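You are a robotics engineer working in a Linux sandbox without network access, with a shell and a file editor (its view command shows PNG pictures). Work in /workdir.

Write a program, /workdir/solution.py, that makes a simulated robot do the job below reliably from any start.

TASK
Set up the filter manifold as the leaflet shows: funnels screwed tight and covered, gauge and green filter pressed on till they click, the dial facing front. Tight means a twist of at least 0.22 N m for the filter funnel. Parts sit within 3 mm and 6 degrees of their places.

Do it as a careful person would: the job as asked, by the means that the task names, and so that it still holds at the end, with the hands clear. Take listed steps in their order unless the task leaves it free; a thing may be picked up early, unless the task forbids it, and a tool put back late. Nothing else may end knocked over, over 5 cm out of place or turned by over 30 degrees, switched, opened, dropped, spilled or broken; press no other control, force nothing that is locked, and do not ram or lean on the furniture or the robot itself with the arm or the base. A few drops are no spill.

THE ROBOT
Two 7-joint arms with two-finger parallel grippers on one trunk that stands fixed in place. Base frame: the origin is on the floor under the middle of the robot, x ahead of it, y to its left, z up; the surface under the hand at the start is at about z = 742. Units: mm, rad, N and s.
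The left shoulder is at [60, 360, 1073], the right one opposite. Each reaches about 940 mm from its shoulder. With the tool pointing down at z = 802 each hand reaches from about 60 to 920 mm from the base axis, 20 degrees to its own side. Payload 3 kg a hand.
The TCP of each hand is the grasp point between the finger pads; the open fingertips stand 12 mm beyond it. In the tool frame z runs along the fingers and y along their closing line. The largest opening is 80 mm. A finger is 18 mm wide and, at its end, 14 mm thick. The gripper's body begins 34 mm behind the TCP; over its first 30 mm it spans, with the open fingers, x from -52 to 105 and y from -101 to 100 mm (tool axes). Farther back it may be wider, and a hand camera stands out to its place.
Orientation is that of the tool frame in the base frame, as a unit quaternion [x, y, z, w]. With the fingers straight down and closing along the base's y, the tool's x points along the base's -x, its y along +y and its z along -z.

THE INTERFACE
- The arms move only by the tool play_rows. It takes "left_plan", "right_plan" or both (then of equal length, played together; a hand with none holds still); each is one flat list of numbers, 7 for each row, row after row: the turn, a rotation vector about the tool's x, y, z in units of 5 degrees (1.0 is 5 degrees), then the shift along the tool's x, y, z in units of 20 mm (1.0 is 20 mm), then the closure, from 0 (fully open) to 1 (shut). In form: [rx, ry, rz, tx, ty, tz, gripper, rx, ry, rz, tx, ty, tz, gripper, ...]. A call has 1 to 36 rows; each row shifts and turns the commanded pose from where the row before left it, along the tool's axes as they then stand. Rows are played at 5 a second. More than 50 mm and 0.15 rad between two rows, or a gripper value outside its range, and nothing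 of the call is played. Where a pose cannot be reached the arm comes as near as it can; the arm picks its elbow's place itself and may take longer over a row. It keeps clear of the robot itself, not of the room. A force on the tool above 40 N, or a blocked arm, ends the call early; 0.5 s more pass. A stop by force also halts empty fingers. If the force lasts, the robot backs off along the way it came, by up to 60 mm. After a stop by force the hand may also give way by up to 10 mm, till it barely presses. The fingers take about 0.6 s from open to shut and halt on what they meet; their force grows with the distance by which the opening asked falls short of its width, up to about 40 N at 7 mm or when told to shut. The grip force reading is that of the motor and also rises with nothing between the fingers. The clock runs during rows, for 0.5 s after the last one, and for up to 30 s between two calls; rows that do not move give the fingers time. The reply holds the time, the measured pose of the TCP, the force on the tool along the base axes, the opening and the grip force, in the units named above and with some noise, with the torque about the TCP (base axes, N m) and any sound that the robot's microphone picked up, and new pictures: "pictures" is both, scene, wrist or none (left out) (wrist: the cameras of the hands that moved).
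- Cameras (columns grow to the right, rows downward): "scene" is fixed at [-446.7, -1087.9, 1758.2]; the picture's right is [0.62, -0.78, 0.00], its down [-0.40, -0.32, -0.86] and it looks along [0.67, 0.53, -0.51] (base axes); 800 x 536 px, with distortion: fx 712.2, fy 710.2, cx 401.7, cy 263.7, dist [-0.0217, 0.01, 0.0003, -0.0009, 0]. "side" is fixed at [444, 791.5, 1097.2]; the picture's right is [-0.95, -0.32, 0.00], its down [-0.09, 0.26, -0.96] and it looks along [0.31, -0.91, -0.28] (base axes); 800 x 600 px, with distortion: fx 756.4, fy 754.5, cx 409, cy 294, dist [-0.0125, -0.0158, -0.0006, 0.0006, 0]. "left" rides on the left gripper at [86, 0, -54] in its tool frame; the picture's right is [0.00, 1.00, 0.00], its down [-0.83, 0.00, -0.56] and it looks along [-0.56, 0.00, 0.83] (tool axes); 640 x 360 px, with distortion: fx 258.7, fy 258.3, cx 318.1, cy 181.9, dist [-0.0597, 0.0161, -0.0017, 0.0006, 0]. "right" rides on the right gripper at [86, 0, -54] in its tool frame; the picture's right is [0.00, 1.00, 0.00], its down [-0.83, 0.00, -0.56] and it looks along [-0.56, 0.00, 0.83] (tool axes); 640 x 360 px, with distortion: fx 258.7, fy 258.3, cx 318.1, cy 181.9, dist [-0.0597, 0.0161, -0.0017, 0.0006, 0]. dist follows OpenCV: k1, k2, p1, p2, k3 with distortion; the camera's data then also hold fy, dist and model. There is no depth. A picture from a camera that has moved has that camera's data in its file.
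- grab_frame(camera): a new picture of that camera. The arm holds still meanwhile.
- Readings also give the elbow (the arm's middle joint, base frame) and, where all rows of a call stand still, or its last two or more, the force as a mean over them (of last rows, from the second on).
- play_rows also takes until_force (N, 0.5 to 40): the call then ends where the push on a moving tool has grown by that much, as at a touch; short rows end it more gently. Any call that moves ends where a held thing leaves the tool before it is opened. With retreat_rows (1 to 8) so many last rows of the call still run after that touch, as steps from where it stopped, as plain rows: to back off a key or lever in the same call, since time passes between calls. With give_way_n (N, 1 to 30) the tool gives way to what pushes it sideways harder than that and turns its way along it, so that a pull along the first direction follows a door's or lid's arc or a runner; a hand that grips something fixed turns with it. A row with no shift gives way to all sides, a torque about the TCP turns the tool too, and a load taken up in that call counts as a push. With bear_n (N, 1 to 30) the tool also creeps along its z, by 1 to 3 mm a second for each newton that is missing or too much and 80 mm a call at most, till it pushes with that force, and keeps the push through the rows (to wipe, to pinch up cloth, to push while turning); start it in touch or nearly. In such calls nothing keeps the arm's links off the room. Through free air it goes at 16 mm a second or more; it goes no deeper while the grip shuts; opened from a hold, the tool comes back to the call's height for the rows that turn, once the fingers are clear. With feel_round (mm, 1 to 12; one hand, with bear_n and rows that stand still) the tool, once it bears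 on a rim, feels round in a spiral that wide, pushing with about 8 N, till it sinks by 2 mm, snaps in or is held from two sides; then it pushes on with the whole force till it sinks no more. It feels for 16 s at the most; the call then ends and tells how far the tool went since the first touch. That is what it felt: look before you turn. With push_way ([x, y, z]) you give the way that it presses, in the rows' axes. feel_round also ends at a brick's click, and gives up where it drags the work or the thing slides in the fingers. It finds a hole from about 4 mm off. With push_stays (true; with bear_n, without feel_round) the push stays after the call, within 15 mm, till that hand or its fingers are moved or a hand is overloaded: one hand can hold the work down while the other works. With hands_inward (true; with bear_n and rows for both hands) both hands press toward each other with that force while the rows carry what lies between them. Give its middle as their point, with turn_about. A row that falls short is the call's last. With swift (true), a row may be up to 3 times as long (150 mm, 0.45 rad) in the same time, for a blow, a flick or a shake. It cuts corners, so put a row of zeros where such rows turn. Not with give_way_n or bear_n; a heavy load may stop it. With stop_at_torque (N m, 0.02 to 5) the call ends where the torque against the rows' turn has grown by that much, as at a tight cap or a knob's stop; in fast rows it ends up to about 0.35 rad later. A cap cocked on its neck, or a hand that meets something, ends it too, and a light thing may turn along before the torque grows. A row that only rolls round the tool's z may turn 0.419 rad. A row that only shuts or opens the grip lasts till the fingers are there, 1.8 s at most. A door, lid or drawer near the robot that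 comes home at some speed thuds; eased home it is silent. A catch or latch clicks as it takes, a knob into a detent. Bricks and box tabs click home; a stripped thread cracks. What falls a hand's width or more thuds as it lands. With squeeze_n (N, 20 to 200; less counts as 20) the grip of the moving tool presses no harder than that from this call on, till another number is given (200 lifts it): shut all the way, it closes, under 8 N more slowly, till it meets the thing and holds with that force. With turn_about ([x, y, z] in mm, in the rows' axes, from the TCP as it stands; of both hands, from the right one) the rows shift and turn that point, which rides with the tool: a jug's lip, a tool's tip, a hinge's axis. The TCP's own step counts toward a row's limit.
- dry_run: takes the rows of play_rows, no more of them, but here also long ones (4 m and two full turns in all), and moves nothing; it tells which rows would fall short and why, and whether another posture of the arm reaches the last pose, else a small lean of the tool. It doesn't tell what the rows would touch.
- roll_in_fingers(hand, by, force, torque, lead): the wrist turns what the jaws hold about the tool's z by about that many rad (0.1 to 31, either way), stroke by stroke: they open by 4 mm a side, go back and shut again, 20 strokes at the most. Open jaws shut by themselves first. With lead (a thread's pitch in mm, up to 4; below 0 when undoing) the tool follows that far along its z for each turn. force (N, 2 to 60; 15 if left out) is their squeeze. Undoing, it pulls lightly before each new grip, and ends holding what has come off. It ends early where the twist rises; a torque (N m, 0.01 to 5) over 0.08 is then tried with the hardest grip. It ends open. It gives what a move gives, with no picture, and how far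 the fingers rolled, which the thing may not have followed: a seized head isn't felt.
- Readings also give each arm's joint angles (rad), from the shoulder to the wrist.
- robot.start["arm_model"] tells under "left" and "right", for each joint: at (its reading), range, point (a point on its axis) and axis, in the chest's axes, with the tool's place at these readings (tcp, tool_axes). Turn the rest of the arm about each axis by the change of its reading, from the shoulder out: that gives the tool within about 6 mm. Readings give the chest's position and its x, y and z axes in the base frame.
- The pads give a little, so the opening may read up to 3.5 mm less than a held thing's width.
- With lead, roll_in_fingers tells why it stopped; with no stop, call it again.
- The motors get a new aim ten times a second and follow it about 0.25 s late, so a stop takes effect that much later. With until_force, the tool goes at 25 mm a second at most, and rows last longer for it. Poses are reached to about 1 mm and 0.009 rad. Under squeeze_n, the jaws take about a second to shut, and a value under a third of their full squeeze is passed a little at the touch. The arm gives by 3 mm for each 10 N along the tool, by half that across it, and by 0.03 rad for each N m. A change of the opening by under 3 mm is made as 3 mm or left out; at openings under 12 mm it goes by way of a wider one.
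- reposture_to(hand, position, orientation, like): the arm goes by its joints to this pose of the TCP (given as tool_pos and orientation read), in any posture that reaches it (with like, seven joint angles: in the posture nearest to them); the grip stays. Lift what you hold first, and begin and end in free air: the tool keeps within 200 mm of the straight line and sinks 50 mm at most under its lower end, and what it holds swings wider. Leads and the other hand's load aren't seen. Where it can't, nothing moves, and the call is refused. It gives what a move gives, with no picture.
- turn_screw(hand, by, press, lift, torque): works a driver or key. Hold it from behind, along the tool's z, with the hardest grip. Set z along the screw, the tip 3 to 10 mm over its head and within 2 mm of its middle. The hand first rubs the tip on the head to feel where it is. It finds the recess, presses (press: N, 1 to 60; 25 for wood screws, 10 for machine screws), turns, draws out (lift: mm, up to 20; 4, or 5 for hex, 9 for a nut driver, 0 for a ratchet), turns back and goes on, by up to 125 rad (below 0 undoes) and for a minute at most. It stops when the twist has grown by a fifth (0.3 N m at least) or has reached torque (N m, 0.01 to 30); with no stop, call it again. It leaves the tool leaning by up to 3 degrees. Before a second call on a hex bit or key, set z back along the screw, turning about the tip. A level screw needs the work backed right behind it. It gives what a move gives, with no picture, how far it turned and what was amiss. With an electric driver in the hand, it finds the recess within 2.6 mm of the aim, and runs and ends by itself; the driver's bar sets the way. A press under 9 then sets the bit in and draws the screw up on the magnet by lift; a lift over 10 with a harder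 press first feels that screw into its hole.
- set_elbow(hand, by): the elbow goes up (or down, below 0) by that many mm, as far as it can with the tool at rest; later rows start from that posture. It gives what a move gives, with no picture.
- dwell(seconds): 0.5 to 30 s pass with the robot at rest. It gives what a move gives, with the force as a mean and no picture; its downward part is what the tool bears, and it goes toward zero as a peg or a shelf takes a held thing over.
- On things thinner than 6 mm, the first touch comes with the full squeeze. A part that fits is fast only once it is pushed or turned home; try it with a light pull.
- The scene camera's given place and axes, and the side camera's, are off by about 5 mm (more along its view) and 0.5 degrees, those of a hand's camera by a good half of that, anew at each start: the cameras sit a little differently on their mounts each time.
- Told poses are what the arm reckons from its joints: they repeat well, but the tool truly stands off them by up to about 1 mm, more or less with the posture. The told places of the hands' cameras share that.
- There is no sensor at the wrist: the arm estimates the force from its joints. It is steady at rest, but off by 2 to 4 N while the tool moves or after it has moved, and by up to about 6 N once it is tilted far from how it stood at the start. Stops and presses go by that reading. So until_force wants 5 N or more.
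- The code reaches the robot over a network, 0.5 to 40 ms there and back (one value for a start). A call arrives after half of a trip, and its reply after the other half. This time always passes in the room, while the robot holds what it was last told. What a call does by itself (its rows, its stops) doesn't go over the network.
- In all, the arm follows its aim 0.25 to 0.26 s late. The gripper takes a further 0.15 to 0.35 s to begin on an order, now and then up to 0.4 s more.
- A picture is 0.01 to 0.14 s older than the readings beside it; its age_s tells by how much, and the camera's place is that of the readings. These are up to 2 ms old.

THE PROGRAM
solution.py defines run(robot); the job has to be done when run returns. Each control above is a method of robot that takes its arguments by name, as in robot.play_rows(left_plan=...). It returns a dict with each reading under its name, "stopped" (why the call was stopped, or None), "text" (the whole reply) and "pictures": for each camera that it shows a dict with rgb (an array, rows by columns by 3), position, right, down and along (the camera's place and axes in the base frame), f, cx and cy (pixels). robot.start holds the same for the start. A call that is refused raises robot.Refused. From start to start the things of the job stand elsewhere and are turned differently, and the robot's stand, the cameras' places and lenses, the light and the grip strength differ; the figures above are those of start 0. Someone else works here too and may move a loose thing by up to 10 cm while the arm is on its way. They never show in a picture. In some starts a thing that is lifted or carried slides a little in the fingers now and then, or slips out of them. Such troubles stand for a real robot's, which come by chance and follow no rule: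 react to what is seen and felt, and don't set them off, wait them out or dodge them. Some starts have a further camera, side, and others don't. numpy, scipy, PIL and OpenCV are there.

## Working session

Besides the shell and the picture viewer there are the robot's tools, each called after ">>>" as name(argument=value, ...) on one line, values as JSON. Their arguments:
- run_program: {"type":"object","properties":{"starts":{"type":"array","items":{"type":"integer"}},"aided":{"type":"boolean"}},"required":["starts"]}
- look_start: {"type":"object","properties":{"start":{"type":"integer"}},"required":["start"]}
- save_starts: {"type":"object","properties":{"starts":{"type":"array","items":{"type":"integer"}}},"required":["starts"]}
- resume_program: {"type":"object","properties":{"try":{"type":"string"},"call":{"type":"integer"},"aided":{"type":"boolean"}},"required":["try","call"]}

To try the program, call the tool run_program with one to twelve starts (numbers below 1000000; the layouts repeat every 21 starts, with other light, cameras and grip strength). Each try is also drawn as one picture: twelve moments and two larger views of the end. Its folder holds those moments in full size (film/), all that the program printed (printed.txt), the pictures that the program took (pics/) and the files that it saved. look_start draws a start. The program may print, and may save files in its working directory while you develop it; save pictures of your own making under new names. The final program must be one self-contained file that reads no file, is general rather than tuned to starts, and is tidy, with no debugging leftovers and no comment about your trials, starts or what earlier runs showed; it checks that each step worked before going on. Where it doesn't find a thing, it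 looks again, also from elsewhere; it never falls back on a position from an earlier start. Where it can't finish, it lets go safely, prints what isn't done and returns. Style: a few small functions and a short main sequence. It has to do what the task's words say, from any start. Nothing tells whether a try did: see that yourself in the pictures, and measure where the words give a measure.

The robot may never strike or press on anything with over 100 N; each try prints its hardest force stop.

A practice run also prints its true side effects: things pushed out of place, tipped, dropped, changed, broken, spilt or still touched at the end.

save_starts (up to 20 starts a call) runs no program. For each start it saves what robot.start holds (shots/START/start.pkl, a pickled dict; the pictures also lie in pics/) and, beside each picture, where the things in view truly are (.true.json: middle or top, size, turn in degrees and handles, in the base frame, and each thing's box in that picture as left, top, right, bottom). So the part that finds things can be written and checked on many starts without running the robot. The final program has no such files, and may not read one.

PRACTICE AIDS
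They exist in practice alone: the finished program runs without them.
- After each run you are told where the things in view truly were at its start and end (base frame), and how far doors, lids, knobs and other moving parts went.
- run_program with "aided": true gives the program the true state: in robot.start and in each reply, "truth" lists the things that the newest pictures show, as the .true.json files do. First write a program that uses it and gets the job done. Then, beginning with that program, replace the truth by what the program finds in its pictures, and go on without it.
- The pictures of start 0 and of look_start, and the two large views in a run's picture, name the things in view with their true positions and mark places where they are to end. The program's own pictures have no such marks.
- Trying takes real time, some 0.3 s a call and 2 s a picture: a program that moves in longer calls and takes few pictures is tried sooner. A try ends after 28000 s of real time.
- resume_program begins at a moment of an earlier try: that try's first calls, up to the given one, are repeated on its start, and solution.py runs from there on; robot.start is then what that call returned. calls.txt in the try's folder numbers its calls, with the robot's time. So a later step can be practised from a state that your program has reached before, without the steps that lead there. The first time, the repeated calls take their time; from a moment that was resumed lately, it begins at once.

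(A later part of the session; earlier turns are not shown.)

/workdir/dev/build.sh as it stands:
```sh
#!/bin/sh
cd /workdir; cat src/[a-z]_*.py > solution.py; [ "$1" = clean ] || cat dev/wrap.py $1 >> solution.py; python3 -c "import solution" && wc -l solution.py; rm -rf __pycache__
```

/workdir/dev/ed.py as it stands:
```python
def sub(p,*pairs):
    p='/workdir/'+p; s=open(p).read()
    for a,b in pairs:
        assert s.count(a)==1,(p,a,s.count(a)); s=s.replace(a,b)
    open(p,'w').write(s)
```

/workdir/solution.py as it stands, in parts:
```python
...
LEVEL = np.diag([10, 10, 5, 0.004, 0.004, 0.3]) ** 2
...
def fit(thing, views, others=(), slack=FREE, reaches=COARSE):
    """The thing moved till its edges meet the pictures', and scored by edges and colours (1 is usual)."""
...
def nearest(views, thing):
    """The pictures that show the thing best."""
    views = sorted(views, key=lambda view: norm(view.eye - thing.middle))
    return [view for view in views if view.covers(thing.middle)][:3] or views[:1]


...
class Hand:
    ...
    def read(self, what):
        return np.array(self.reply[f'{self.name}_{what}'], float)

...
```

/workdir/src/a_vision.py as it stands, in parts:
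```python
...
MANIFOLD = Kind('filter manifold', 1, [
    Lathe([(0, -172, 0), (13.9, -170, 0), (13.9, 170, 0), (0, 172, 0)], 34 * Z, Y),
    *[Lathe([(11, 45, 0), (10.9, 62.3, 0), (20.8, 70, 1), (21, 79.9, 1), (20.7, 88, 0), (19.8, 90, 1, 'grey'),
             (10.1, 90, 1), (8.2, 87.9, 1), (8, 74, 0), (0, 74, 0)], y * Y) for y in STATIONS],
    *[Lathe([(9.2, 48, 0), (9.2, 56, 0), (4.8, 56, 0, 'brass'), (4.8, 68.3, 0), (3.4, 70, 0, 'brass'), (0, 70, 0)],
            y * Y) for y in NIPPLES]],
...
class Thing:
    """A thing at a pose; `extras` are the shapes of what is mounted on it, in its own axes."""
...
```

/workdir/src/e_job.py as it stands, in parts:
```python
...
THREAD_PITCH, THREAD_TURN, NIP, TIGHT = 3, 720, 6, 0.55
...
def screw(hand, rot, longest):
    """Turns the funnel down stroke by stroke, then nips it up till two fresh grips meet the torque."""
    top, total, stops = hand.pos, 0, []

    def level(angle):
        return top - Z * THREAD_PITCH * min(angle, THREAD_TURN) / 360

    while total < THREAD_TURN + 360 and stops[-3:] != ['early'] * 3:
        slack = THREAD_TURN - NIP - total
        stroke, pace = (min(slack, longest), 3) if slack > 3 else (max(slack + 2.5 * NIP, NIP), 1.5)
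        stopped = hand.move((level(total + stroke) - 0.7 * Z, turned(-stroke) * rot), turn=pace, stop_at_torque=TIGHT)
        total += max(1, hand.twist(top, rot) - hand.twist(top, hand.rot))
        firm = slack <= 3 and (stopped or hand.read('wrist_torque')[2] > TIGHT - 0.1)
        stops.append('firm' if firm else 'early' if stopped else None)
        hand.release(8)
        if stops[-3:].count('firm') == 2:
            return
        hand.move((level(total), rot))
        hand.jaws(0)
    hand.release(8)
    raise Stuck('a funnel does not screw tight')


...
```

```bash
cd /workdir && python3 - <<'E'
exec(open('dev/ed.py').read())
sub('src/e_job.py',("firm = slack <= 3 and (stopped or hand.read('wrist_torque')[2] > TIGHT - 0.1)","firm = slack <= 3 and ('torque grew' in hand.reply['text'] or hand.read('wrist_torque')[2] > TIGHT - 0.1)"))
E
dev/build.sh clean; awk 'length>120{print FILENAME": "FNR": "length": "$0}' src/*.py
python3 - <<'E'
import ast,re,collections
s=open('/workdir/solution.py').read(); t=ast.parse(s)
defs=[]
for n in ast.walk(t):
    if isinstance(n,(ast.FunctionDef,ast.ClassDef)): defs.append(n.name)
    if isinstance(n,ast.Name) and isinstance(n.ctx,ast.Store): defs.append(n.id)
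    if isinstance(n,ast.arg): defs.append(n.arg)
c=collections.Counter(re.findall(r'\w+',s))
print([d for d in set(defs) if c[d]<2])
# unused locals/args per function
for f in ast.walk(t):
    if isinstance(f,ast.FunctionDef):
        loads={n.id for n in ast.walk(f) if isinstance(n,ast.Name) and isinstance(n.ctx,ast.Load)}
        st={n.id for n in ast.walk(f) if isinstance(n,ast.Name) and isinstance(n.ctx,ast.Store)}|{a.arg for a in f.args.args}
        u=st-loads-{'_','self'}
        if u: print(f.name,u)
print(sorted([(f.end_lineno-f.lineno+1,f.name) for f in ast.walk(t) if isinstance(f,ast.FunctionDef)])[-8:])
print(re.findall(r'open\(|truth|start\d|trial|debug',s))
E
grep -h "screw" runs/02[0-3]_*/trace.txt | grep -o "stopped in row [0-9]* ([a-z]* hand): [a-z ]*" | sed 's/.*: //' | sort | uniq -c
```

```text
1216 solution.py
src/a_vision.py: 87: 123:         return points, colours, breadth * np.minimum(breadth / 0.025, 1) ** 2 * 2 * np.pi * r / (around * along * distance)
src/d_bench.py: 77: 122:         found = fit(self.manifold, nearest(views, self.manifold), self.loose, LEVEL) if self.manifold else Thing(MANIFOLD)
[]
[(16, 'install'), (16, 'pick'), (19, 'calibrate'), (19, 'plans'), (19, 'run'), (20, 'edges'), (21, 'screw'), (24, 'approach')]
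[]
      1 the force on the tool passed its limit at 
      1 the held thing left the tool
    165 the torque grew by the amount asked
```

```bash
cd /workdir && python3 - <<'E'
exec(open('dev/ed.py').read())
sub('src/a_vision.py',("        return points, colours, breadth * np.minimum(breadth / 0.025, 1) ** 2 * 2 * np.pi * r / (around * along * distance)\n",
"        length = 2 * np.pi * r / (around * along * distance)\n        return points, colours, length * breadth * np.minimum(breadth / 0.025, 1) ** 2\n"))
sub('src/d_bench.py',("        found = fit(self.manifold, nearest(views, self.manifold), self.loose, LEVEL) if self.manifold else Thing(MANIFOLD)\n",
"        known = self.manifold\n        found = fit(known, nearest(views, known), self.loose, LEVEL) if known else Thing(MANIFOLD)\n"))
E
dev/build.sh clean; tail -25 solution.py
```

```text
1218 solution.py
                if hand.load and hand.move((np.r_[hand.pos[:2], self.bench.table], hand.rot), step=4, until_force=7):
                    hand.release()
                elif hand.load:
                    self.park()


def run(robot):
    job = Job(robot)
    for _ in range(16):
        try:
            job.survey()
            steps = job.bench.to_do
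            if not steps or not job.bench.stock(steps[0][0]):
                break
            for kind, y in steps:
                job.mount(kind, y)
        except (Setback, robot.Refused) as setback:
            print(f'Looking again: {setback}.')
            job.let_go()
        except Stuck as reason:
            print(f'Giving up: {reason}.')
            break
    job.park()
    for kind, y in job.bench.to_do:
        print(f'Not done: the {kind.name} at {y} mm from the middle of the manifold.')
```

>>> run_program(starts=[200,201,202,203,204,205,206,207,208,209,210,211], aided=false)

```text
start 200: the program ran to its end; ended at 977 s after 365 calls; force stops 0; side effects: none; picture: runs/024_start200/film.png
truly, at the start (base frame, mm): membrane support middle [648.0, 280.0, 751.0], turned -94.0 degrees; funnel cover middle [630.0, -480.0, 752.0], turned -91.0 degrees; membrane support middle [747.0, 272.0, 751.0], turned -94.0 degrees; funnel cover middle [730.0, -481.0, 752.0], turned -91.0 degrees; membrane support middle [847.0, 265.0, 751.0], turned -94.0 degrees; funnel cover middle [830.0, -483.0, 752.0], turned -91.0 degrees; filter funnel middle [632.0, -370.0, 777.0], turned -91.0 degrees; filter funnel middle [732.0, -371.0, 777.0], turned -91.0 degrees; filter funnel middle [832.0, -373.0, 777.0], turned -91.0 degrees; vacuum gauge middle [675.0, 172.0, 771.0], turned -94.0 degrees; pump guard filter middle [805.0, 163.0, 761.0], turned -94.0 degrees; membrane tray middle [743.0, 218.0, 744.0], turned -94.0 degrees; green plug middle [610.0, 404.0, 741.0], turned -1.0 degrees; white plug middle [646.0, 403.0, 741.0], turned -1.0 degrees; red plug middle [679.0, 402.0, 741.0], turned -1.0 degrees; yellow plug middle [709.0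, 401.0, 741.0], turned -1.0 degrees
truly, at the end (base frame, mm): membrane support middle [817.0, -31.0, 820.0], turned -89.0 degrees; funnel cover middle [817.0, -31.0, 901.0], turned -73.0 degrees; membrane support middle [812.0, -112.0, 820.0], turned -97.0 degrees; funnel cover middle [809.0, -194.0, 901.0], turned -22.0 degrees; membrane support middle [808.0, -194.0, 820.0], turned -97.0 degrees; funnel cover middle [812.0, -112.0, 901.0], turned -79.0 degrees; filter funnel middle [816.0, -30.0, 853.0], turned -31.0 degrees; filter funnel middle [812.0, -112.0, 853.0], turned 2.0 degrees; filter funnel middle [808.0, -194.0, 853.0], turned -13.0 degrees; vacuum gauge middle [820.0, 39.0, 823.0], turned -93.0 degrees; pump guard filter middle [805.0, -264.0, 813.0], turned -62.0 degrees; white plug middle [646.0, 403.0, 741.0], turned -1.0 degrees; green plug middle [610.0, 404.0, 741.0], turned -1.0 degrees; red plug middle [679.0, 402.0, 741.0], turned -1.0 degrees; bench fermenter middle [791.0, 562.0, 816.0], turned -91.0 degrees; yellow plug middle [709.0, 401.0, 741.0], turned -1.0 degrees
Looking again: the membrane support slipped out of the fingers.
Looking again: the funnel cover slipped out of the fingers.

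start 201: the program ran to its end; ended at 1099 s after 400 calls; force stops 0; side effects: none; picture: runs/024_start201/film.png
truly, at the start (base frame, mm): membrane support middle [634.0, 321.0, 767.0], turned -92.0 degrees; funnel cover middle [659.0, -435.0, 767.0], turned -88.0 degrees; membrane support middle [734.0, 318.0, 767.0], turned -92.0 degrees; funnel cover middle [759.0, -432.0, 767.0], turned -88.0 degrees; membrane support middle [834.0, 314.0, 767.0], turned -92.0 degrees; funnel cover middle [859.0, -429.0, 767.0], turned -88.0 degrees; filter funnel middle [656.0, -325.0, 793.0], turned -88.0 degrees; filter funnel middle [756.0, -322.0, 793.0], turned -88.0 degrees; filter funnel middle [856.0, -319.0, 793.0], turned -88.0 degrees; vacuum gauge middle [665.0, 215.0, 786.0], turned -92.0 degrees; pump guard filter middle [795.0, 211.0, 777.0], turned -92.0 degrees; filter manifold middle [809.0, -61.0, 794.0], turned -88.0 degrees; green plug middle [578.0, 443.0, 756.0], turned 2.0 degrees; white plug middle [614.0, 444.0, 756.0], turned 2.0 degrees; red plug middle [647.0, 445.0, 756.0], turned 2.0 degrees; yellow plug middle [677.0, 446.0, 756.0], turned 2.0 degrees
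truly, at the end (base frame, mm): membrane support middle [810.0, 19.0, 836.0], turned -146.0 degrees; funnel cover middle [809.0, 20.0, 916.0], turned -63.0 degrees; membrane support middle [811.0, -144.0, 836.0], turned 165.0 degrees; funnel cover middle [811.0, -62.0, 916.0], turned -73.0 degrees; membrane support middle [809.0, -62.0, 836.0], turned -116.0 degrees; funnel cover middle [811.0, -144.0, 916.0], turned -125.0 degrees; filter funnel middle [809.0, 20.0, 869.0], turned -24.0 degrees; filter funnel middle [810.0, -62.0, 869.0], turned 1.0 degrees; filter funnel middle [811.0, -144.0, 869.0], turned 13.0 degrees; vacuum gauge middle [808.0, 90.0, 838.0], turned -89.0 degrees; pump guard filter middle [812.0, -214.0, 829.0], turned -61.0 degrees; red plug middle [647.0, 445.0, 756.0], turned 2.0 degrees; white plug middle [614.0, 444.0, 756.0], turned 2.0 degrees; yellow plug middle [677.0, 446.0, 756.0], turned 2.0 degrees; green plug middle [578.0, 443.0, 756.0], turned 2.0 degrees; blue plug middle [713.0, 447.0, 756.0], turned 2.0 degrees
Looking again: the membrane support slipped out of the fingers.
Looking again: the funnel cover slipped out of the fingers.
Looking again: the funnel cover slipped out of the fingers.
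Looking again: the funnel cover slipped out of the fingers.

start 202: the program ran to its end; ended at 1178 s after 426 calls; force stops 0; side effects: none; picture: runs/024_start202/film.png
truly, at the start (base frame, mm): membrane support middle [629.0, 275.0, 761.0], turned -90.0 degrees; funnel cover middle [650.0, -466.0, 761.0], turned -89.0 degrees; membrane support middle [729.0, 276.0, 761.0], turned -90.0 degrees; funnel cover middle [750.0, -464.0, 761.0], turned -89.0 degrees; membrane support middle [829.0, 276.0, 761.0], turned -90.0 degrees; funnel cover middle [850.0, -461.0, 761.0], turned -89.0 degrees; filter funnel middle [647.0, -356.0, 787.0], turned -89.0 degrees; filter funnel middle [747.0, -354.0, 787.0], turned -89.0 degrees; filter funnel middle [847.0, -351.0, 787.0], turned -89.0 degrees; vacuum gauge middle [665.0, 170.0, 780.0], turned -90.0 degrees; pump guard filter middle [795.0, 171.0, 771.0], turned -90.0 degrees; membrane tray middle [730.0, 221.0, 753.0], turned -90.0 degrees; green plug middle [596.0, 414.0, 750.0], turned 1.0 degrees; white plug middle [631.0, 415.0, 750.0], turned 1.0 degrees; red plug middle [664.0, 415.0, 750.0], turned 1.0 degrees; yellow plug middle [695.0, 416.0, 750.0], turned 1.0 degrees
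truly, at the end (base frame, mm): membrane support middle [816.0, -9.0, 830.0], turned -73.0 degrees; funnel cover middle [816.0, -9.0, 910.0], turned -67.0 degrees; membrane support middle [818.0, -91.0, 830.0], turned -99.0 degrees; funnel cover middle [818.0, -91.0, 910.0], turned -72.0 degrees; membrane support middle [820.0, -173.0, 830.0], turned -68.0 degrees; funnel cover middle [820.0, -173.0, 910.0], turned -147.0 degrees; filter funnel middle [816.0, -9.0, 863.0], turned -25.0 degrees; filter funnel middle [818.0, -91.0, 863.0], turned -1.0 degrees; filter funnel middle [819.0, -173.0, 863.0], turned 10.0 degrees; vacuum gauge middle [814.0, 61.0, 833.0], turned -89.0 degrees; pump guard filter middle [821.0, -243.0, 823.0], turned -59.0 degrees; white plug middle [631.0, 415.0, 750.0], turned 1.0 degrees; red plug middle [664.0, 415.0, 750.0], turned 1.0 degrees; bench fermenter middle [769.0, 580.0, 825.0], turned -89.0 degrees; green plug middle [596.0, 414.0, 750.0], turned 1.0 degrees; yellow plug middle [695.0, 416.0, 750.0], turned 1.0 degrees
Looking again: the manifold is not where it was.
Looking again: the membrane support slipped out of the fingers.
Looking again: the membrane support slipped out of the fingers.
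Looking again: the filter funnel slipped out of the fingers.
Looking again: the funnel cover slipped out of the fingers.

start 203: the program ran to its end; ended at 853 s after 324 calls; force stops 0; side effects: none; picture: runs/024_start203/film.png
truly, at the start (base frame, mm): membrane support middle [658.0, 236.0, 768.0], turned -93.0 degrees; funnel cover middle [591.0, -501.0, 768.0], turned -94.0 degrees; membrane support middle [758.0, 231.0, 768.0], turned -93.0 degrees; funnel cover middle [691.0, -508.0, 768.0], turned -94.0 degrees; membrane support middle [857.0, 225.0, 768.0], turned -93.0 degrees; funnel cover middle [790.0, -514.0, 768.0], turned -94.0 degrees; filter funnel middle [598.0, -391.0, 794.0], turned -94.0 degrees; filter funnel middle [698.0, -398.0, 794.0], turned -94.0 degrees; filter funnel middle [798.0, -405.0, 794.0], turned -94.0 degrees; vacuum gauge middle [687.0, 129.0, 787.0], turned -93.0 degrees; pump guard filter middle [817.0, 122.0, 778.0], turned -93.0 degrees; green plug middle [624.0, 381.0, 757.0], turned -3.0 degrees; funnel tray middle [694.0, -453.0, 757.0], turned -94.0 degrees; white plug middle [659.0, 379.0, 757.0], turned -3.0 degrees; filter manifold middle [811.0, -141.0, 795.0], turned -93.0 degrees; red plug middle [692.0, 377.0, 757.0], turned -3.0 degrees
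truly, at the end (base frame, mm): membrane support middle [811.0, -142.0, 837.0], turned -108.0 degrees; funnel cover middle [806.0, -225.0, 917.0], turned -83.0 degrees; membrane support middle [816.0, -61.0, 837.0], turned -97.0 degrees; funnel cover middle [812.0, -143.0, 917.0], turned -83.0 degrees; membrane support middle [806.0, -224.0, 837.0], turned -132.0 degrees; funnel cover middle [817.0, -61.0, 917.0], turned -77.0 degrees; filter funnel middle [817.0, -61.0, 870.0], turned -35.0 degrees; filter funnel middle [811.0, -143.0, 870.0], turned -1.0 degrees; filter funnel middle [805.0, -224.0, 870.0], turned -3.0 degrees; vacuum gauge middle [822.0, 9.0, 839.0], turned -94.0 degrees; pump guard filter middle [800.0, -294.0, 830.0], turned -58.0 degrees; bench fermenter middle [809.0, 533.0, 832.0], turned -93.0 degrees; green plug middle [624.0, 381.0, 757.0], turned -3.0 degrees; funnel tray middle [694.0, -453.0, 757.0], turned -94.0 degrees; white plug middle [659.0, 379.0, 757.0], turned -3.0 degrees; red plug middle [692.0, 377.0, 757.0], turned -3.0 degrees

start 204: the program ran to its end; ended at 1099 s after 409 calls; force stops 0; side effects: none; picture: runs/024_start204/film.png
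truly, at the start (base frame, mm): membrane support middle [647.0, 302.0, 749.0], turned -88.0 degrees; funnel cover middle [669.0, -455.0, 749.0], turned -88.0 degrees; membrane support middle [747.0, 306.0, 749.0], turned -88.0 degrees; funnel cover middle [769.0, -451.0, 749.0], turned -88.0 degrees; membrane support middle [847.0, 310.0, 749.0], turned -88.0 degrees; funnel cover middle [869.0, -448.0, 749.0], turned -88.0 degrees; filter funnel middle [665.0, -345.0, 775.0], turned -88.0 degrees; filter funnel middle [765.0, -341.0, 775.0], turned -88.0 degrees; filter funnel middle [865.0, -338.0, 775.0], turned -88.0 degrees; vacuum gauge middle [686.0, 199.0, 768.0], turned -88.0 degrees; pump guard filter middle [816.0, 204.0, 759.0], turned -88.0 degrees; green plug middle [590.0, 426.0, 738.0], turned 3.0 degrees; white plug middle [625.0, 428.0, 738.0], turned 3.0 degrees; membrane tray middle [749.0, 251.0, 741.0], turned -88.0 degrees; red plug middle [658.0, 430.0, 738.0], turned 3.0 degrees; yellow plug middle [689.0, 431.0, 738.0], turned 3.0 degrees
truly, at the end (base frame, mm): membrane support middle [828.0, 7.0, 818.0], turned -86.0 degrees; funnel cover middle [829.0, 8.0, 898.0], turned -60.0 degrees; membrane support middle [834.0, -156.0, 818.0], turned -171.0 degrees; funnel cover middle [832.0, -74.0, 898.0], turned -71.0 degrees; membrane support middle [831.0, -74.0, 818.0], turned -155.0 degrees; funnel cover middle [834.0, -155.0, 898.0], turned -74.0 degrees; filter funnel middle [829.0, 8.0, 851.0], turned -29.0 degrees; filter funnel middle [831.0, -74.0, 851.0], turned -12.0 degrees; filter funnel middle [834.0, -156.0, 851.0], turned -21.0 degrees; vacuum gauge middle [827.0, 78.0, 820.0], turned -88.0 degrees; pump guard filter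 middle [836.0, -226.0, 811.0], turned -121.0 degrees; red plug middle [658.0, 430.0, 738.0], turned 3.0 degrees; white plug middle [625.0, 428.0, 738.0], turned 3.0 degrees; yellow plug middle [689.0, 431.0, 738.0], turned 3.0 degrees; green plug middle [590.0, 426.0, 738.0], turned 3.0 degrees; bench fermenter middle [758.0, 598.0, 813.0], turned -87.0 degrees
Looking again: the green filter is not where it was.

start 205: the program ran to its end; ended at 905 s after 339 calls; force stops 0; side effects: none; picture: runs/024_start205/film.png
truly, at the start (base frame, mm): membrane support middle [611.0, 296.0, 753.0], turned -93.0 degrees; funnel cover middle [663.0, -459.0, 754.0], turned -89.0 degrees; membrane support middle [711.0, 291.0, 753.0], turned -93.0 degrees; funnel cover middle [763.0, -456.0, 754.0], turned -89.0 degrees; membrane support middle [811.0, 286.0, 753.0], turned -93.0 degrees; funnel cover middle [863.0, -454.0, 754.0], turned -89.0 degrees; filter funnel middle [661.0, -349.0, 779.0], turned -89.0 degrees; filter funnel middle [761.0, -347.0, 779.0], turned -89.0 degrees; filter funnel middle [861.0, -344.0, 779.0], turned -89.0 degrees; vacuum gauge middle [641.0, 189.0, 773.0], turned -93.0 degrees; pump guard filter middle [771.0, 183.0, 763.0], turned -93.0 degrees; green plug middle [588.0, 420.0, 743.0], turned 1.0 degrees; white plug middle [623.0, 421.0, 743.0], turned 1.0 degrees; red plug middle [656.0, 421.0, 743.0], turned 1.0 degrees; yellow plug middle [687.0, 422.0, 743.0], turned 1.0 degrees; membrane tray middle [709.0, 236.0, 746.0], turned -93.0 degrees
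truly, at the end (base frame, mm): membrane support middle [815.0, -3.0, 822.0], turned -138.0 degrees; funnel cover middle [816.0, -3.0, 903.0], turned -60.0 degrees; membrane support middle [814.0, -85.0, 822.0], turned -104.0 degrees; funnel cover middle [816.0, -84.0, 903.0], turned -69.0 degrees; membrane support middle [814.0, -166.0, 822.0], turned -104.0 degrees; funnel cover middle [815.0, -166.0, 903.0], turned -74.0 degrees; filter funnel middle [815.0, -3.0, 855.0], turned -26.0 degrees; filter funnel middle [814.0, -85.0, 855.0], turned -1.0 degrees; filter funnel middle [814.0, -167.0, 855.0], turned 28.0 degrees; vacuum gauge middle [815.0, 67.0, 825.0], turned -91.0 degrees; pump guard filter middle [814.0, -237.0, 815.0], turned -79.0 degrees; red plug middle [656.0, 421.0, 743.0], turned 1.0 degrees; white plug middle [623.0, 421.0, 743.0], turned 1.0 degrees; bench fermenter middle [760.0, 587.0, 818.0], turned -89.0 degrees; yellow plug middle [687.0, 422.0, 743.0], turned 1.0 degrees; green plug middle [588.0, 420.0, 743.0], turned 1.0 degrees
Looking again: the funnel cover slipped out of the fingers.

start 206: the program ran to its end; ended at 825 s after 318 calls; force stops 0; side effects: none; picture: runs/024_start206/film.png
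truly, at the start (base frame, mm): membrane support middle [632.0, 292.0, 759.0], turned -89.0 degrees; funnel cover middle [648.0, -453.0, 759.0], turned -90.0 degrees; membrane support middle [732.0, 294.0, 759.0], turned -89.0 degrees; funnel cover middle [748.0, -452.0, 759.0], turned -90.0 degrees; membrane support middle [832.0, 296.0, 759.0], turned -89.0 degrees; funnel cover middle [848.0, -452.0, 759.0], turned -90.0 degrees; filter funnel middle [648.0, -343.0, 785.0], turned -90.0 degrees; filter funnel middle [748.0, -342.0, 785.0], turned -90.0 degrees; filter funnel middle [848.0, -342.0, 785.0], turned -90.0 degrees; vacuum gauge middle [669.0, 188.0, 778.0], turned -89.0 degrees; pump guard filter middle [799.0, 190.0, 769.0], turned -89.0 degrees; membrane tray middle [733.0, 239.0, 751.0], turned -89.0 degrees; green plug middle [589.0, 427.0, 748.0], turned 0.0 degrees; white plug middle [625.0, 427.0, 748.0], turned 0.0 degrees; red plug middle [658.0, 427.0, 748.0], turned 0.0 degrees; yellow plug middle [688.0, 427.0, 748.0], turned 0.0 degrees
truly, at the end (base frame, mm): membrane support middle [807.0, -2.0, 828.0], turned -130.0 degrees; funnel cover middle [808.0, -1.0, 908.0], turned -71.0 degrees; membrane support middle [805.0, -83.0, 828.0], turned -111.0 degrees; funnel cover middle [806.0, -83.0, 908.0], turned -76.0 degrees; membrane support middle [803.0, -165.0, 828.0], turned -111.0 degrees; funnel cover middle [805.0, -165.0, 908.0], turned -76.0 degrees; filter funnel middle [807.0, -1.0, 861.0], turned -29.0 degrees; filter funnel middle [805.0, -83.0, 861.0], turned 0.0 degrees; filter funnel middle [804.0, -165.0, 861.0], turned 32.0 degrees; vacuum gauge middle [808.0, 69.0, 830.0], turned -91.0 degrees; pump guard filter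 middle [802.0, -235.0, 821.0], turned -60.0 degrees; white plug middle [625.0, 427.0, 748.0], turned 0.0 degrees; red plug middle [658.0, 427.0, 748.0], turned 0.0 degrees; yellow plug middle [688.0, 427.0, 748.0], turned 0.0 degrees; green plug middle [589.0, 427.0, 748.0], turned 0.0 degrees; bench fermenter middle [765.0, 591.0, 823.0], turned -90.0 degrees

start 207: the program ran to its end; ended at 870 s after 334 calls; force stops 0; side effects: none; picture: runs/024_start207/film.png
truly, at the start (base frame, mm): membrane support middle [637.0, 272.0, 751.0], turned -93.0 degrees; funnel cover middle [635.0, -482.0, 751.0], turned -92.0 degrees; membrane support middle [737.0, 267.0, 751.0], turned -93.0 degrees; funnel cover middle [735.0, -485.0, 751.0], turned -92.0 degrees; membrane support middle [837.0, 262.0, 751.0], turned -93.0 degrees; funnel cover middle [835.0, -488.0, 751.0], turned -92.0 degrees; filter funnel middle [638.0, -372.0, 777.0], turned -92.0 degrees; filter funnel middle [738.0, -375.0, 777.0], turned -92.0 degrees; filter funnel middle [838.0, -378.0, 777.0], turned -92.0 degrees; vacuum gauge middle [666.0, 166.0, 770.0], turned -93.0 degrees; pump guard filter middle [796.0, 159.0, 761.0], turned -93.0 degrees; green plug middle [607.0, 400.0, 740.0], turned -2.0 degrees; white plug middle [642.0, 399.0, 740.0], turned -2.0 degrees; red plug middle [675.0, 397.0, 740.0], turned -2.0 degrees; membrane tray middle [734.0, 212.0, 743.0], turned -93.0 degrees; yellow plug middle [706.0, 396.0, 740.0], turned -2.0 degrees
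truly, at the end (base frame, mm): membrane support middle [808.0, -36.0, 820.0], turned -76.0 degrees; funnel cover middle [804.0, -118.0, 900.0], turned -77.0 degrees; membrane support middle [803.0, -118.0, 820.0], turned -101.0 degrees; funnel cover middle [809.0, -35.0, 900.0], turned -75.0 degrees; membrane support middle [798.0, -199.0, 820.0], turned -96.0 degrees; funnel cover middle [800.0, -200.0, 900.0], turned -80.0 degrees; filter funnel middle [808.0, -36.0, 853.0], turned -34.0 degrees; filter funnel middle [804.0, -118.0, 853.0], turned 4.0 degrees; filter funnel middle [799.0, -199.0, 853.0], turned 28.0 degrees; vacuum gauge middle [812.0, 34.0, 822.0], turned -93.0 degrees; pump guard filter middle [795.0, -269.0, 813.0], turned -59.0 degrees; bench fermenter middle [788.0, 557.0, 815.0], turned -92.0 degrees; white plug middle [642.0, 399.0, 740.0], turned -2.0 degrees; green plug middle [607.0, 400.0, 740.0], turned -2.0 degrees; red plug middle [675.0, 397.0, 740.0], turned -2.0 degrees; yellow plug middle [706.0, 396.0, 740.0], turned -2.0 degrees

start 208: the program ran to its end; ended at 991 s after 378 calls; force stops 0; side effects: none; picture: runs/024_start208/film.png
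truly, at the start (base frame, mm): membrane support middle [645.0, 291.0, 765.0], turned -92.0 degrees; funnel cover middle [663.0, -466.0, 766.0], turned -89.0 degrees; membrane support middle [744.0, 289.0, 765.0], turned -92.0 degrees; funnel cover middle [763.0, -464.0, 766.0], turned -89.0 degrees; membrane support middle [844.0, 286.0, 765.0], turned -92.0 degrees; funnel cover middle [863.0, -463.0, 766.0], turned -89.0 degrees; filter funnel middle [661.0, -356.0, 791.0], turned -89.0 degrees; filter funnel middle [761.0, -354.0, 791.0], turned -89.0 degrees; filter funnel middle [861.0, -353.0, 791.0], turned -89.0 degrees; vacuum gauge middle [677.0, 186.0, 785.0], turned -92.0 degrees; pump guard filter middle [807.0, 182.0, 775.0], turned -92.0 degrees; funnel tray middle [762.0, -409.0, 754.0], turned -89.0 degrees; filter manifold middle [818.0, -94.0, 792.0], turned -89.0 degrees; green plug middle [596.0, 414.0, 754.0], turned 1.0 degrees; white plug middle [631.0, 414.0, 754.0], turned 1.0 degrees; membrane tray middle [743.0, 234.0, 758.0], turned -92.0 degrees
truly, at the end (base frame, mm): membrane support middle [821.0, -12.0, 834.0], turned -167.0 degrees; funnel cover middle [818.0, -94.0, 915.0], turned -61.0 degrees; membrane support middle [818.0, -94.0, 834.0], turned -113.0 degrees; funnel cover middle [821.0, -12.0, 915.0], turned -65.0 degrees; membrane support middle [817.0, -176.0, 834.0], turned -118.0 degrees; funnel cover middle [817.0, -176.0, 915.0], turned -75.0 degrees; filter funnel middle [820.0, -12.0, 867.0], turned -27.0 degrees; filter funnel middle [819.0, -94.0, 867.0], turned -4.0 degrees; filter funnel middle [817.0, -176.0, 867.0], turned 29.0 degrees; vacuum gauge middle [821.0, 58.0, 837.0], turned -91.0 degrees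; pump guard filter middle [816.0, -246.0, 827.0], turned -58.0 degrees; white plug middle [631.0, 414.0, 754.0], turned 1.0 degrees; red plug middle [664.0, 414.0, 754.0], turned 1.0 degrees; bench fermenter middle [770.0, 579.0, 830.0], turned -89.0 degrees; green plug middle [596.0, 414.0, 754.0], turned 1.0 degrees; yellow plug middle [695.0, 415.0, 754.0], turned 1.0 degrees
Looking again: the membrane support slipped out of the fingers.
Looking again: the funnel cover slipped out of the fingers.

start 209: the program ran to its end; ended at 879 s after 339 calls; force stops 0; side effects: none; picture: runs/024_start209/film.png
truly, at the start (base frame, mm): membrane support middle [667.0, 272.0, 753.0], turned -91.0 degrees; funnel cover middle [655.0, -468.0, 753.0], turned -91.0 degrees; membrane support middle [767.0, 270.0, 753.0], turned -91.0 degrees; funnel cover middle [755.0, -470.0, 753.0], turned -91.0 degrees; membrane support middle [867.0, 269.0, 753.0], turned -91.0 degrees; funnel cover middle [855.0, -471.0, 753.0], turned -91.0 degrees; filter funnel middle [657.0, -358.0, 779.0], turned -91.0 degrees; filter funnel middle [757.0, -360.0, 779.0], turned -91.0 degrees; filter funnel middle [857.0, -361.0, 779.0], turned -91.0 degrees; vacuum gauge middle [701.0, 166.0, 772.0], turned -91.0 degrees; pump guard filter middle [831.0, 164.0, 763.0], turned -91.0 degrees; green plug middle [614.0, 413.0, 742.0], turned -1.0 degrees; white plug middle [649.0, 412.0, 742.0], turned -1.0 degrees; red plug middle [682.0, 412.0, 742.0], turned -1.0 degrees; membrane tray middle [767.0, 215.0, 745.0], turned -91.0 degrees; yellow plug middle [713.0, 411.0, 742.0], turned -1.0 degrees
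truly, at the end (base frame, mm): membrane support middle [825.0, -19.0, 822.0], turned -98.0 degrees; funnel cover middle [825.0, -19.0, 902.0], turned -68.0 degrees; membrane support middle [821.0, -100.0, 822.0], turned -103.0 degrees; funnel cover middle [822.0, -101.0, 902.0], turned -74.0 degrees; membrane support middle [816.0, -182.0, 822.0], turned -107.0 degrees; funnel cover middle [817.0, -183.0, 902.0], turned -79.0 degrees; filter funnel middle [825.0, -19.0, 855.0], turned -32.0 degrees; filter funnel middle [820.0, -101.0, 855.0], turned -6.0 degrees; filter funnel middle [816.0, -183.0, 855.0], turned 24.0 degrees; vacuum gauge middle [828.0, 51.0, 824.0], turned -93.0 degrees; pump guard filter middle [813.0, -253.0, 815.0], turned -46.0 degrees; white plug middle [649.0, 412.0, 742.0], turned -1.0 degrees; green plug middle [614.0, 413.0, 742.0], turned -1.0 degrees; red plug middle [682.0, 412.0, 742.0], turned -1.0 degrees; yellow plug middle [713.0, 411.0, 742.0], turned -1.0 degrees; bench fermenter middle [792.0, 573.0, 817.0], turned -91.0 degrees

start 210: the program ran to its end; ended at 920 s after 346 calls; force stops 0; side effects: none; picture: runs/024_start210/film.png
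truly, at the start (base frame, mm): membrane support middle [655.0, 263.0, 749.0], turned -91.0 degrees; funnel cover middle [622.0, -488.0, 749.0], turned -95.0 degrees; membrane support middle [755.0, 261.0, 749.0], turned -91.0 degrees; funnel cover middle [721.0, -497.0, 749.0], turned -95.0 degrees; membrane support middle [855.0, 259.0, 749.0], turned -91.0 degrees; funnel cover middle [821.0, -505.0, 749.0], turned -95.0 degrees; filter funnel middle [631.0, -378.0, 775.0], turned -95.0 degrees; filter funnel middle [731.0, -387.0, 775.0], turned -95.0 degrees; filter funnel middle [831.0, -396.0, 775.0], turned -95.0 degrees; vacuum gauge middle [688.0, 158.0, 768.0], turned -91.0 degrees; pump guard filter middle [818.0, 154.0, 759.0], turned -91.0 degrees; membrane tray middle [754.0, 206.0, 741.0], turned -91.0 degrees; white plug middle [668.0, 391.0, 738.0], turned -3.0 degrees; red plug middle [701.0, 389.0, 738.0], turned -3.0 degrees; green plug middle [633.0, 393.0, 738.0], turned -3.0 degrees; funnel tray middle [726.0, -442.0, 738.0], turned -95.0 degrees
truly, at the end (base frame, mm): membrane support middle [824.0, -48.0, 818.0], turned -90.0 degrees; funnel cover middle [825.0, -48.0, 898.0], turned -79.0 degrees; membrane support middle [818.0, -130.0, 818.0], turned -100.0 degrees; funnel cover middle [814.0, -211.0, 898.0], turned -77.0 degrees; membrane support middle [813.0, -211.0, 818.0], turned -90.0 degrees; funnel cover middle [820.0, -129.0, 898.0], turned -81.0 degrees; filter funnel middle [824.0, -47.0, 851.0], turned -35.0 degrees; filter funnel middle [819.0, -129.0, 851.0], turned -7.0 degrees; filter funnel middle [814.0, -211.0, 851.0], turned -4.0 degrees; vacuum gauge middle [829.0, 22.0, 820.0], turned -94.0 degrees; pump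 guard filter middle [809.0, -281.0, 811.0], turned -65.0 degrees; green plug middle [633.0, 393.0, 738.0], turned -3.0 degrees; white plug middle [668.0, 391.0, 738.0], turned -3.0 degrees; red plug middle [701.0, 389.0, 738.0], turned -3.0 degrees; bench fermenter middle [817.0, 546.0, 813.0], turned -93.0 degrees; funnel tray middle [726.0, -442.0, 738.0], turned -95.0 degrees
Looking again: the funnel cover slipped out of the fingers.

start 211: the program ran to its end; ended at 867 s after 325 calls; force stops 0; side effects: none; picture: runs/024_start211/film.png
truly, at the start (base frame, mm): membrane support middle [649.0, 232.0, 752.0], turned -93.0 degrees; funnel cover middle [611.0, -513.0, 752.0], turned -94.0 degrees; membrane support middle [749.0, 227.0, 752.0], turned -93.0 degrees; funnel cover middle [710.0, -520.0, 752.0], turned -94.0 degrees; membrane support middle [849.0, 221.0, 752.0], turned -93.0 degrees; funnel cover middle [810.0, -527.0, 752.0], turned -94.0 degrees; filter funnel middle [618.0, -403.0, 778.0], turned -94.0 degrees; filter funnel middle [718.0, -410.0, 778.0], turned -94.0 degrees; filter funnel middle [818.0, -417.0, 778.0], turned -94.0 degrees; vacuum gauge middle [678.0, 125.0, 771.0], turned -93.0 degrees; pump guard filter middle [808.0, 118.0, 762.0], turned -93.0 degrees; green plug middle [616.0, 369.0, 741.0], turned -4.0 degrees; white plug middle [651.0, 366.0, 741.0], turned -4.0 degrees; red plug middle [684.0, 364.0, 741.0], turned -4.0 degrees; yellow plug middle [715.0, 362.0, 741.0], turned -4.0 degrees; blue plug middle [750.0, 360.0, 741.0], turned -4.0 degrees
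truly, at the end (base frame, mm): membrane support middle [795.0, -155.0, 821.0], turned -98.0 degrees; funnel cover middle [789.0, -236.0, 901.0], turned -77.0 degrees; membrane support middle [801.0, -74.0, 821.0], turned -97.0 degrees; funnel cover middle [796.0, -154.0, 901.0], turned -83.0 degrees; membrane support middle [788.0, -237.0, 821.0], turned -118.0 degrees; funnel cover middle [802.0, -72.0, 901.0], turned -78.0 degrees; filter funnel middle [802.0, -73.0, 854.0], turned -36.0 degrees; filter funnel middle [795.0, -155.0, 854.0], turned 3.0 degrees; filter funnel middle [789.0, -237.0, 854.0], turned 9.0 degrees; vacuum gauge middle [807.0, -3.0, 823.0], turned -94.0 degrees; pump guard filter middle [783.0, -306.0, 814.0], turned -58.0 degrees; bench fermenter middle [803.0, 519.0, 816.0], turned -94.0 degrees; green plug middle [616.0, 369.0, 741.0], turned -4.0 degrees; white plug middle [651.0, 366.0, 741.0], turned -4.0 degrees; funnel tray middle [714.0, -465.0, 741.0], turned -94.0 degrees; red plug middle [684.0, 364.0, 741.0], turned -4.0 degrees
```

```bash
cd /workdir && cmp solution.py runs/024_start200/solution.py && echo same && ls runs/024_start200/pics | tail -16 && python3 - <<'E'
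import glob
from PIL import Image, ImageDraw
ims=[]
for r in sorted(glob.glob('/workdir/runs/024_*')):
    f=sorted(glob.glob(r+'/pics/*right.png'))[-1]
    im=Image.open(f).convert('RGB'); ImageDraw.Draw(im).text((5,5),r[-3:],fill=(255,0,0)); ims.append(im)
W=Image.new('RGB',(640*3,360*4))
for i,im in enumerate(ims): W.paste(im,(640*(i%3),360*(i//3)))
W.save('/workdir/dev/ends024.png')
E
```

```text
same
400_right.json
400_right.png
404_left.json
404_left.png
405_left.json
405_left.png
406_left.json
406_left.png
409_right.json
409_right.png
410_right.json
410_right.png
411_right.json
411_right.png
412_right.json
412_right.png
```

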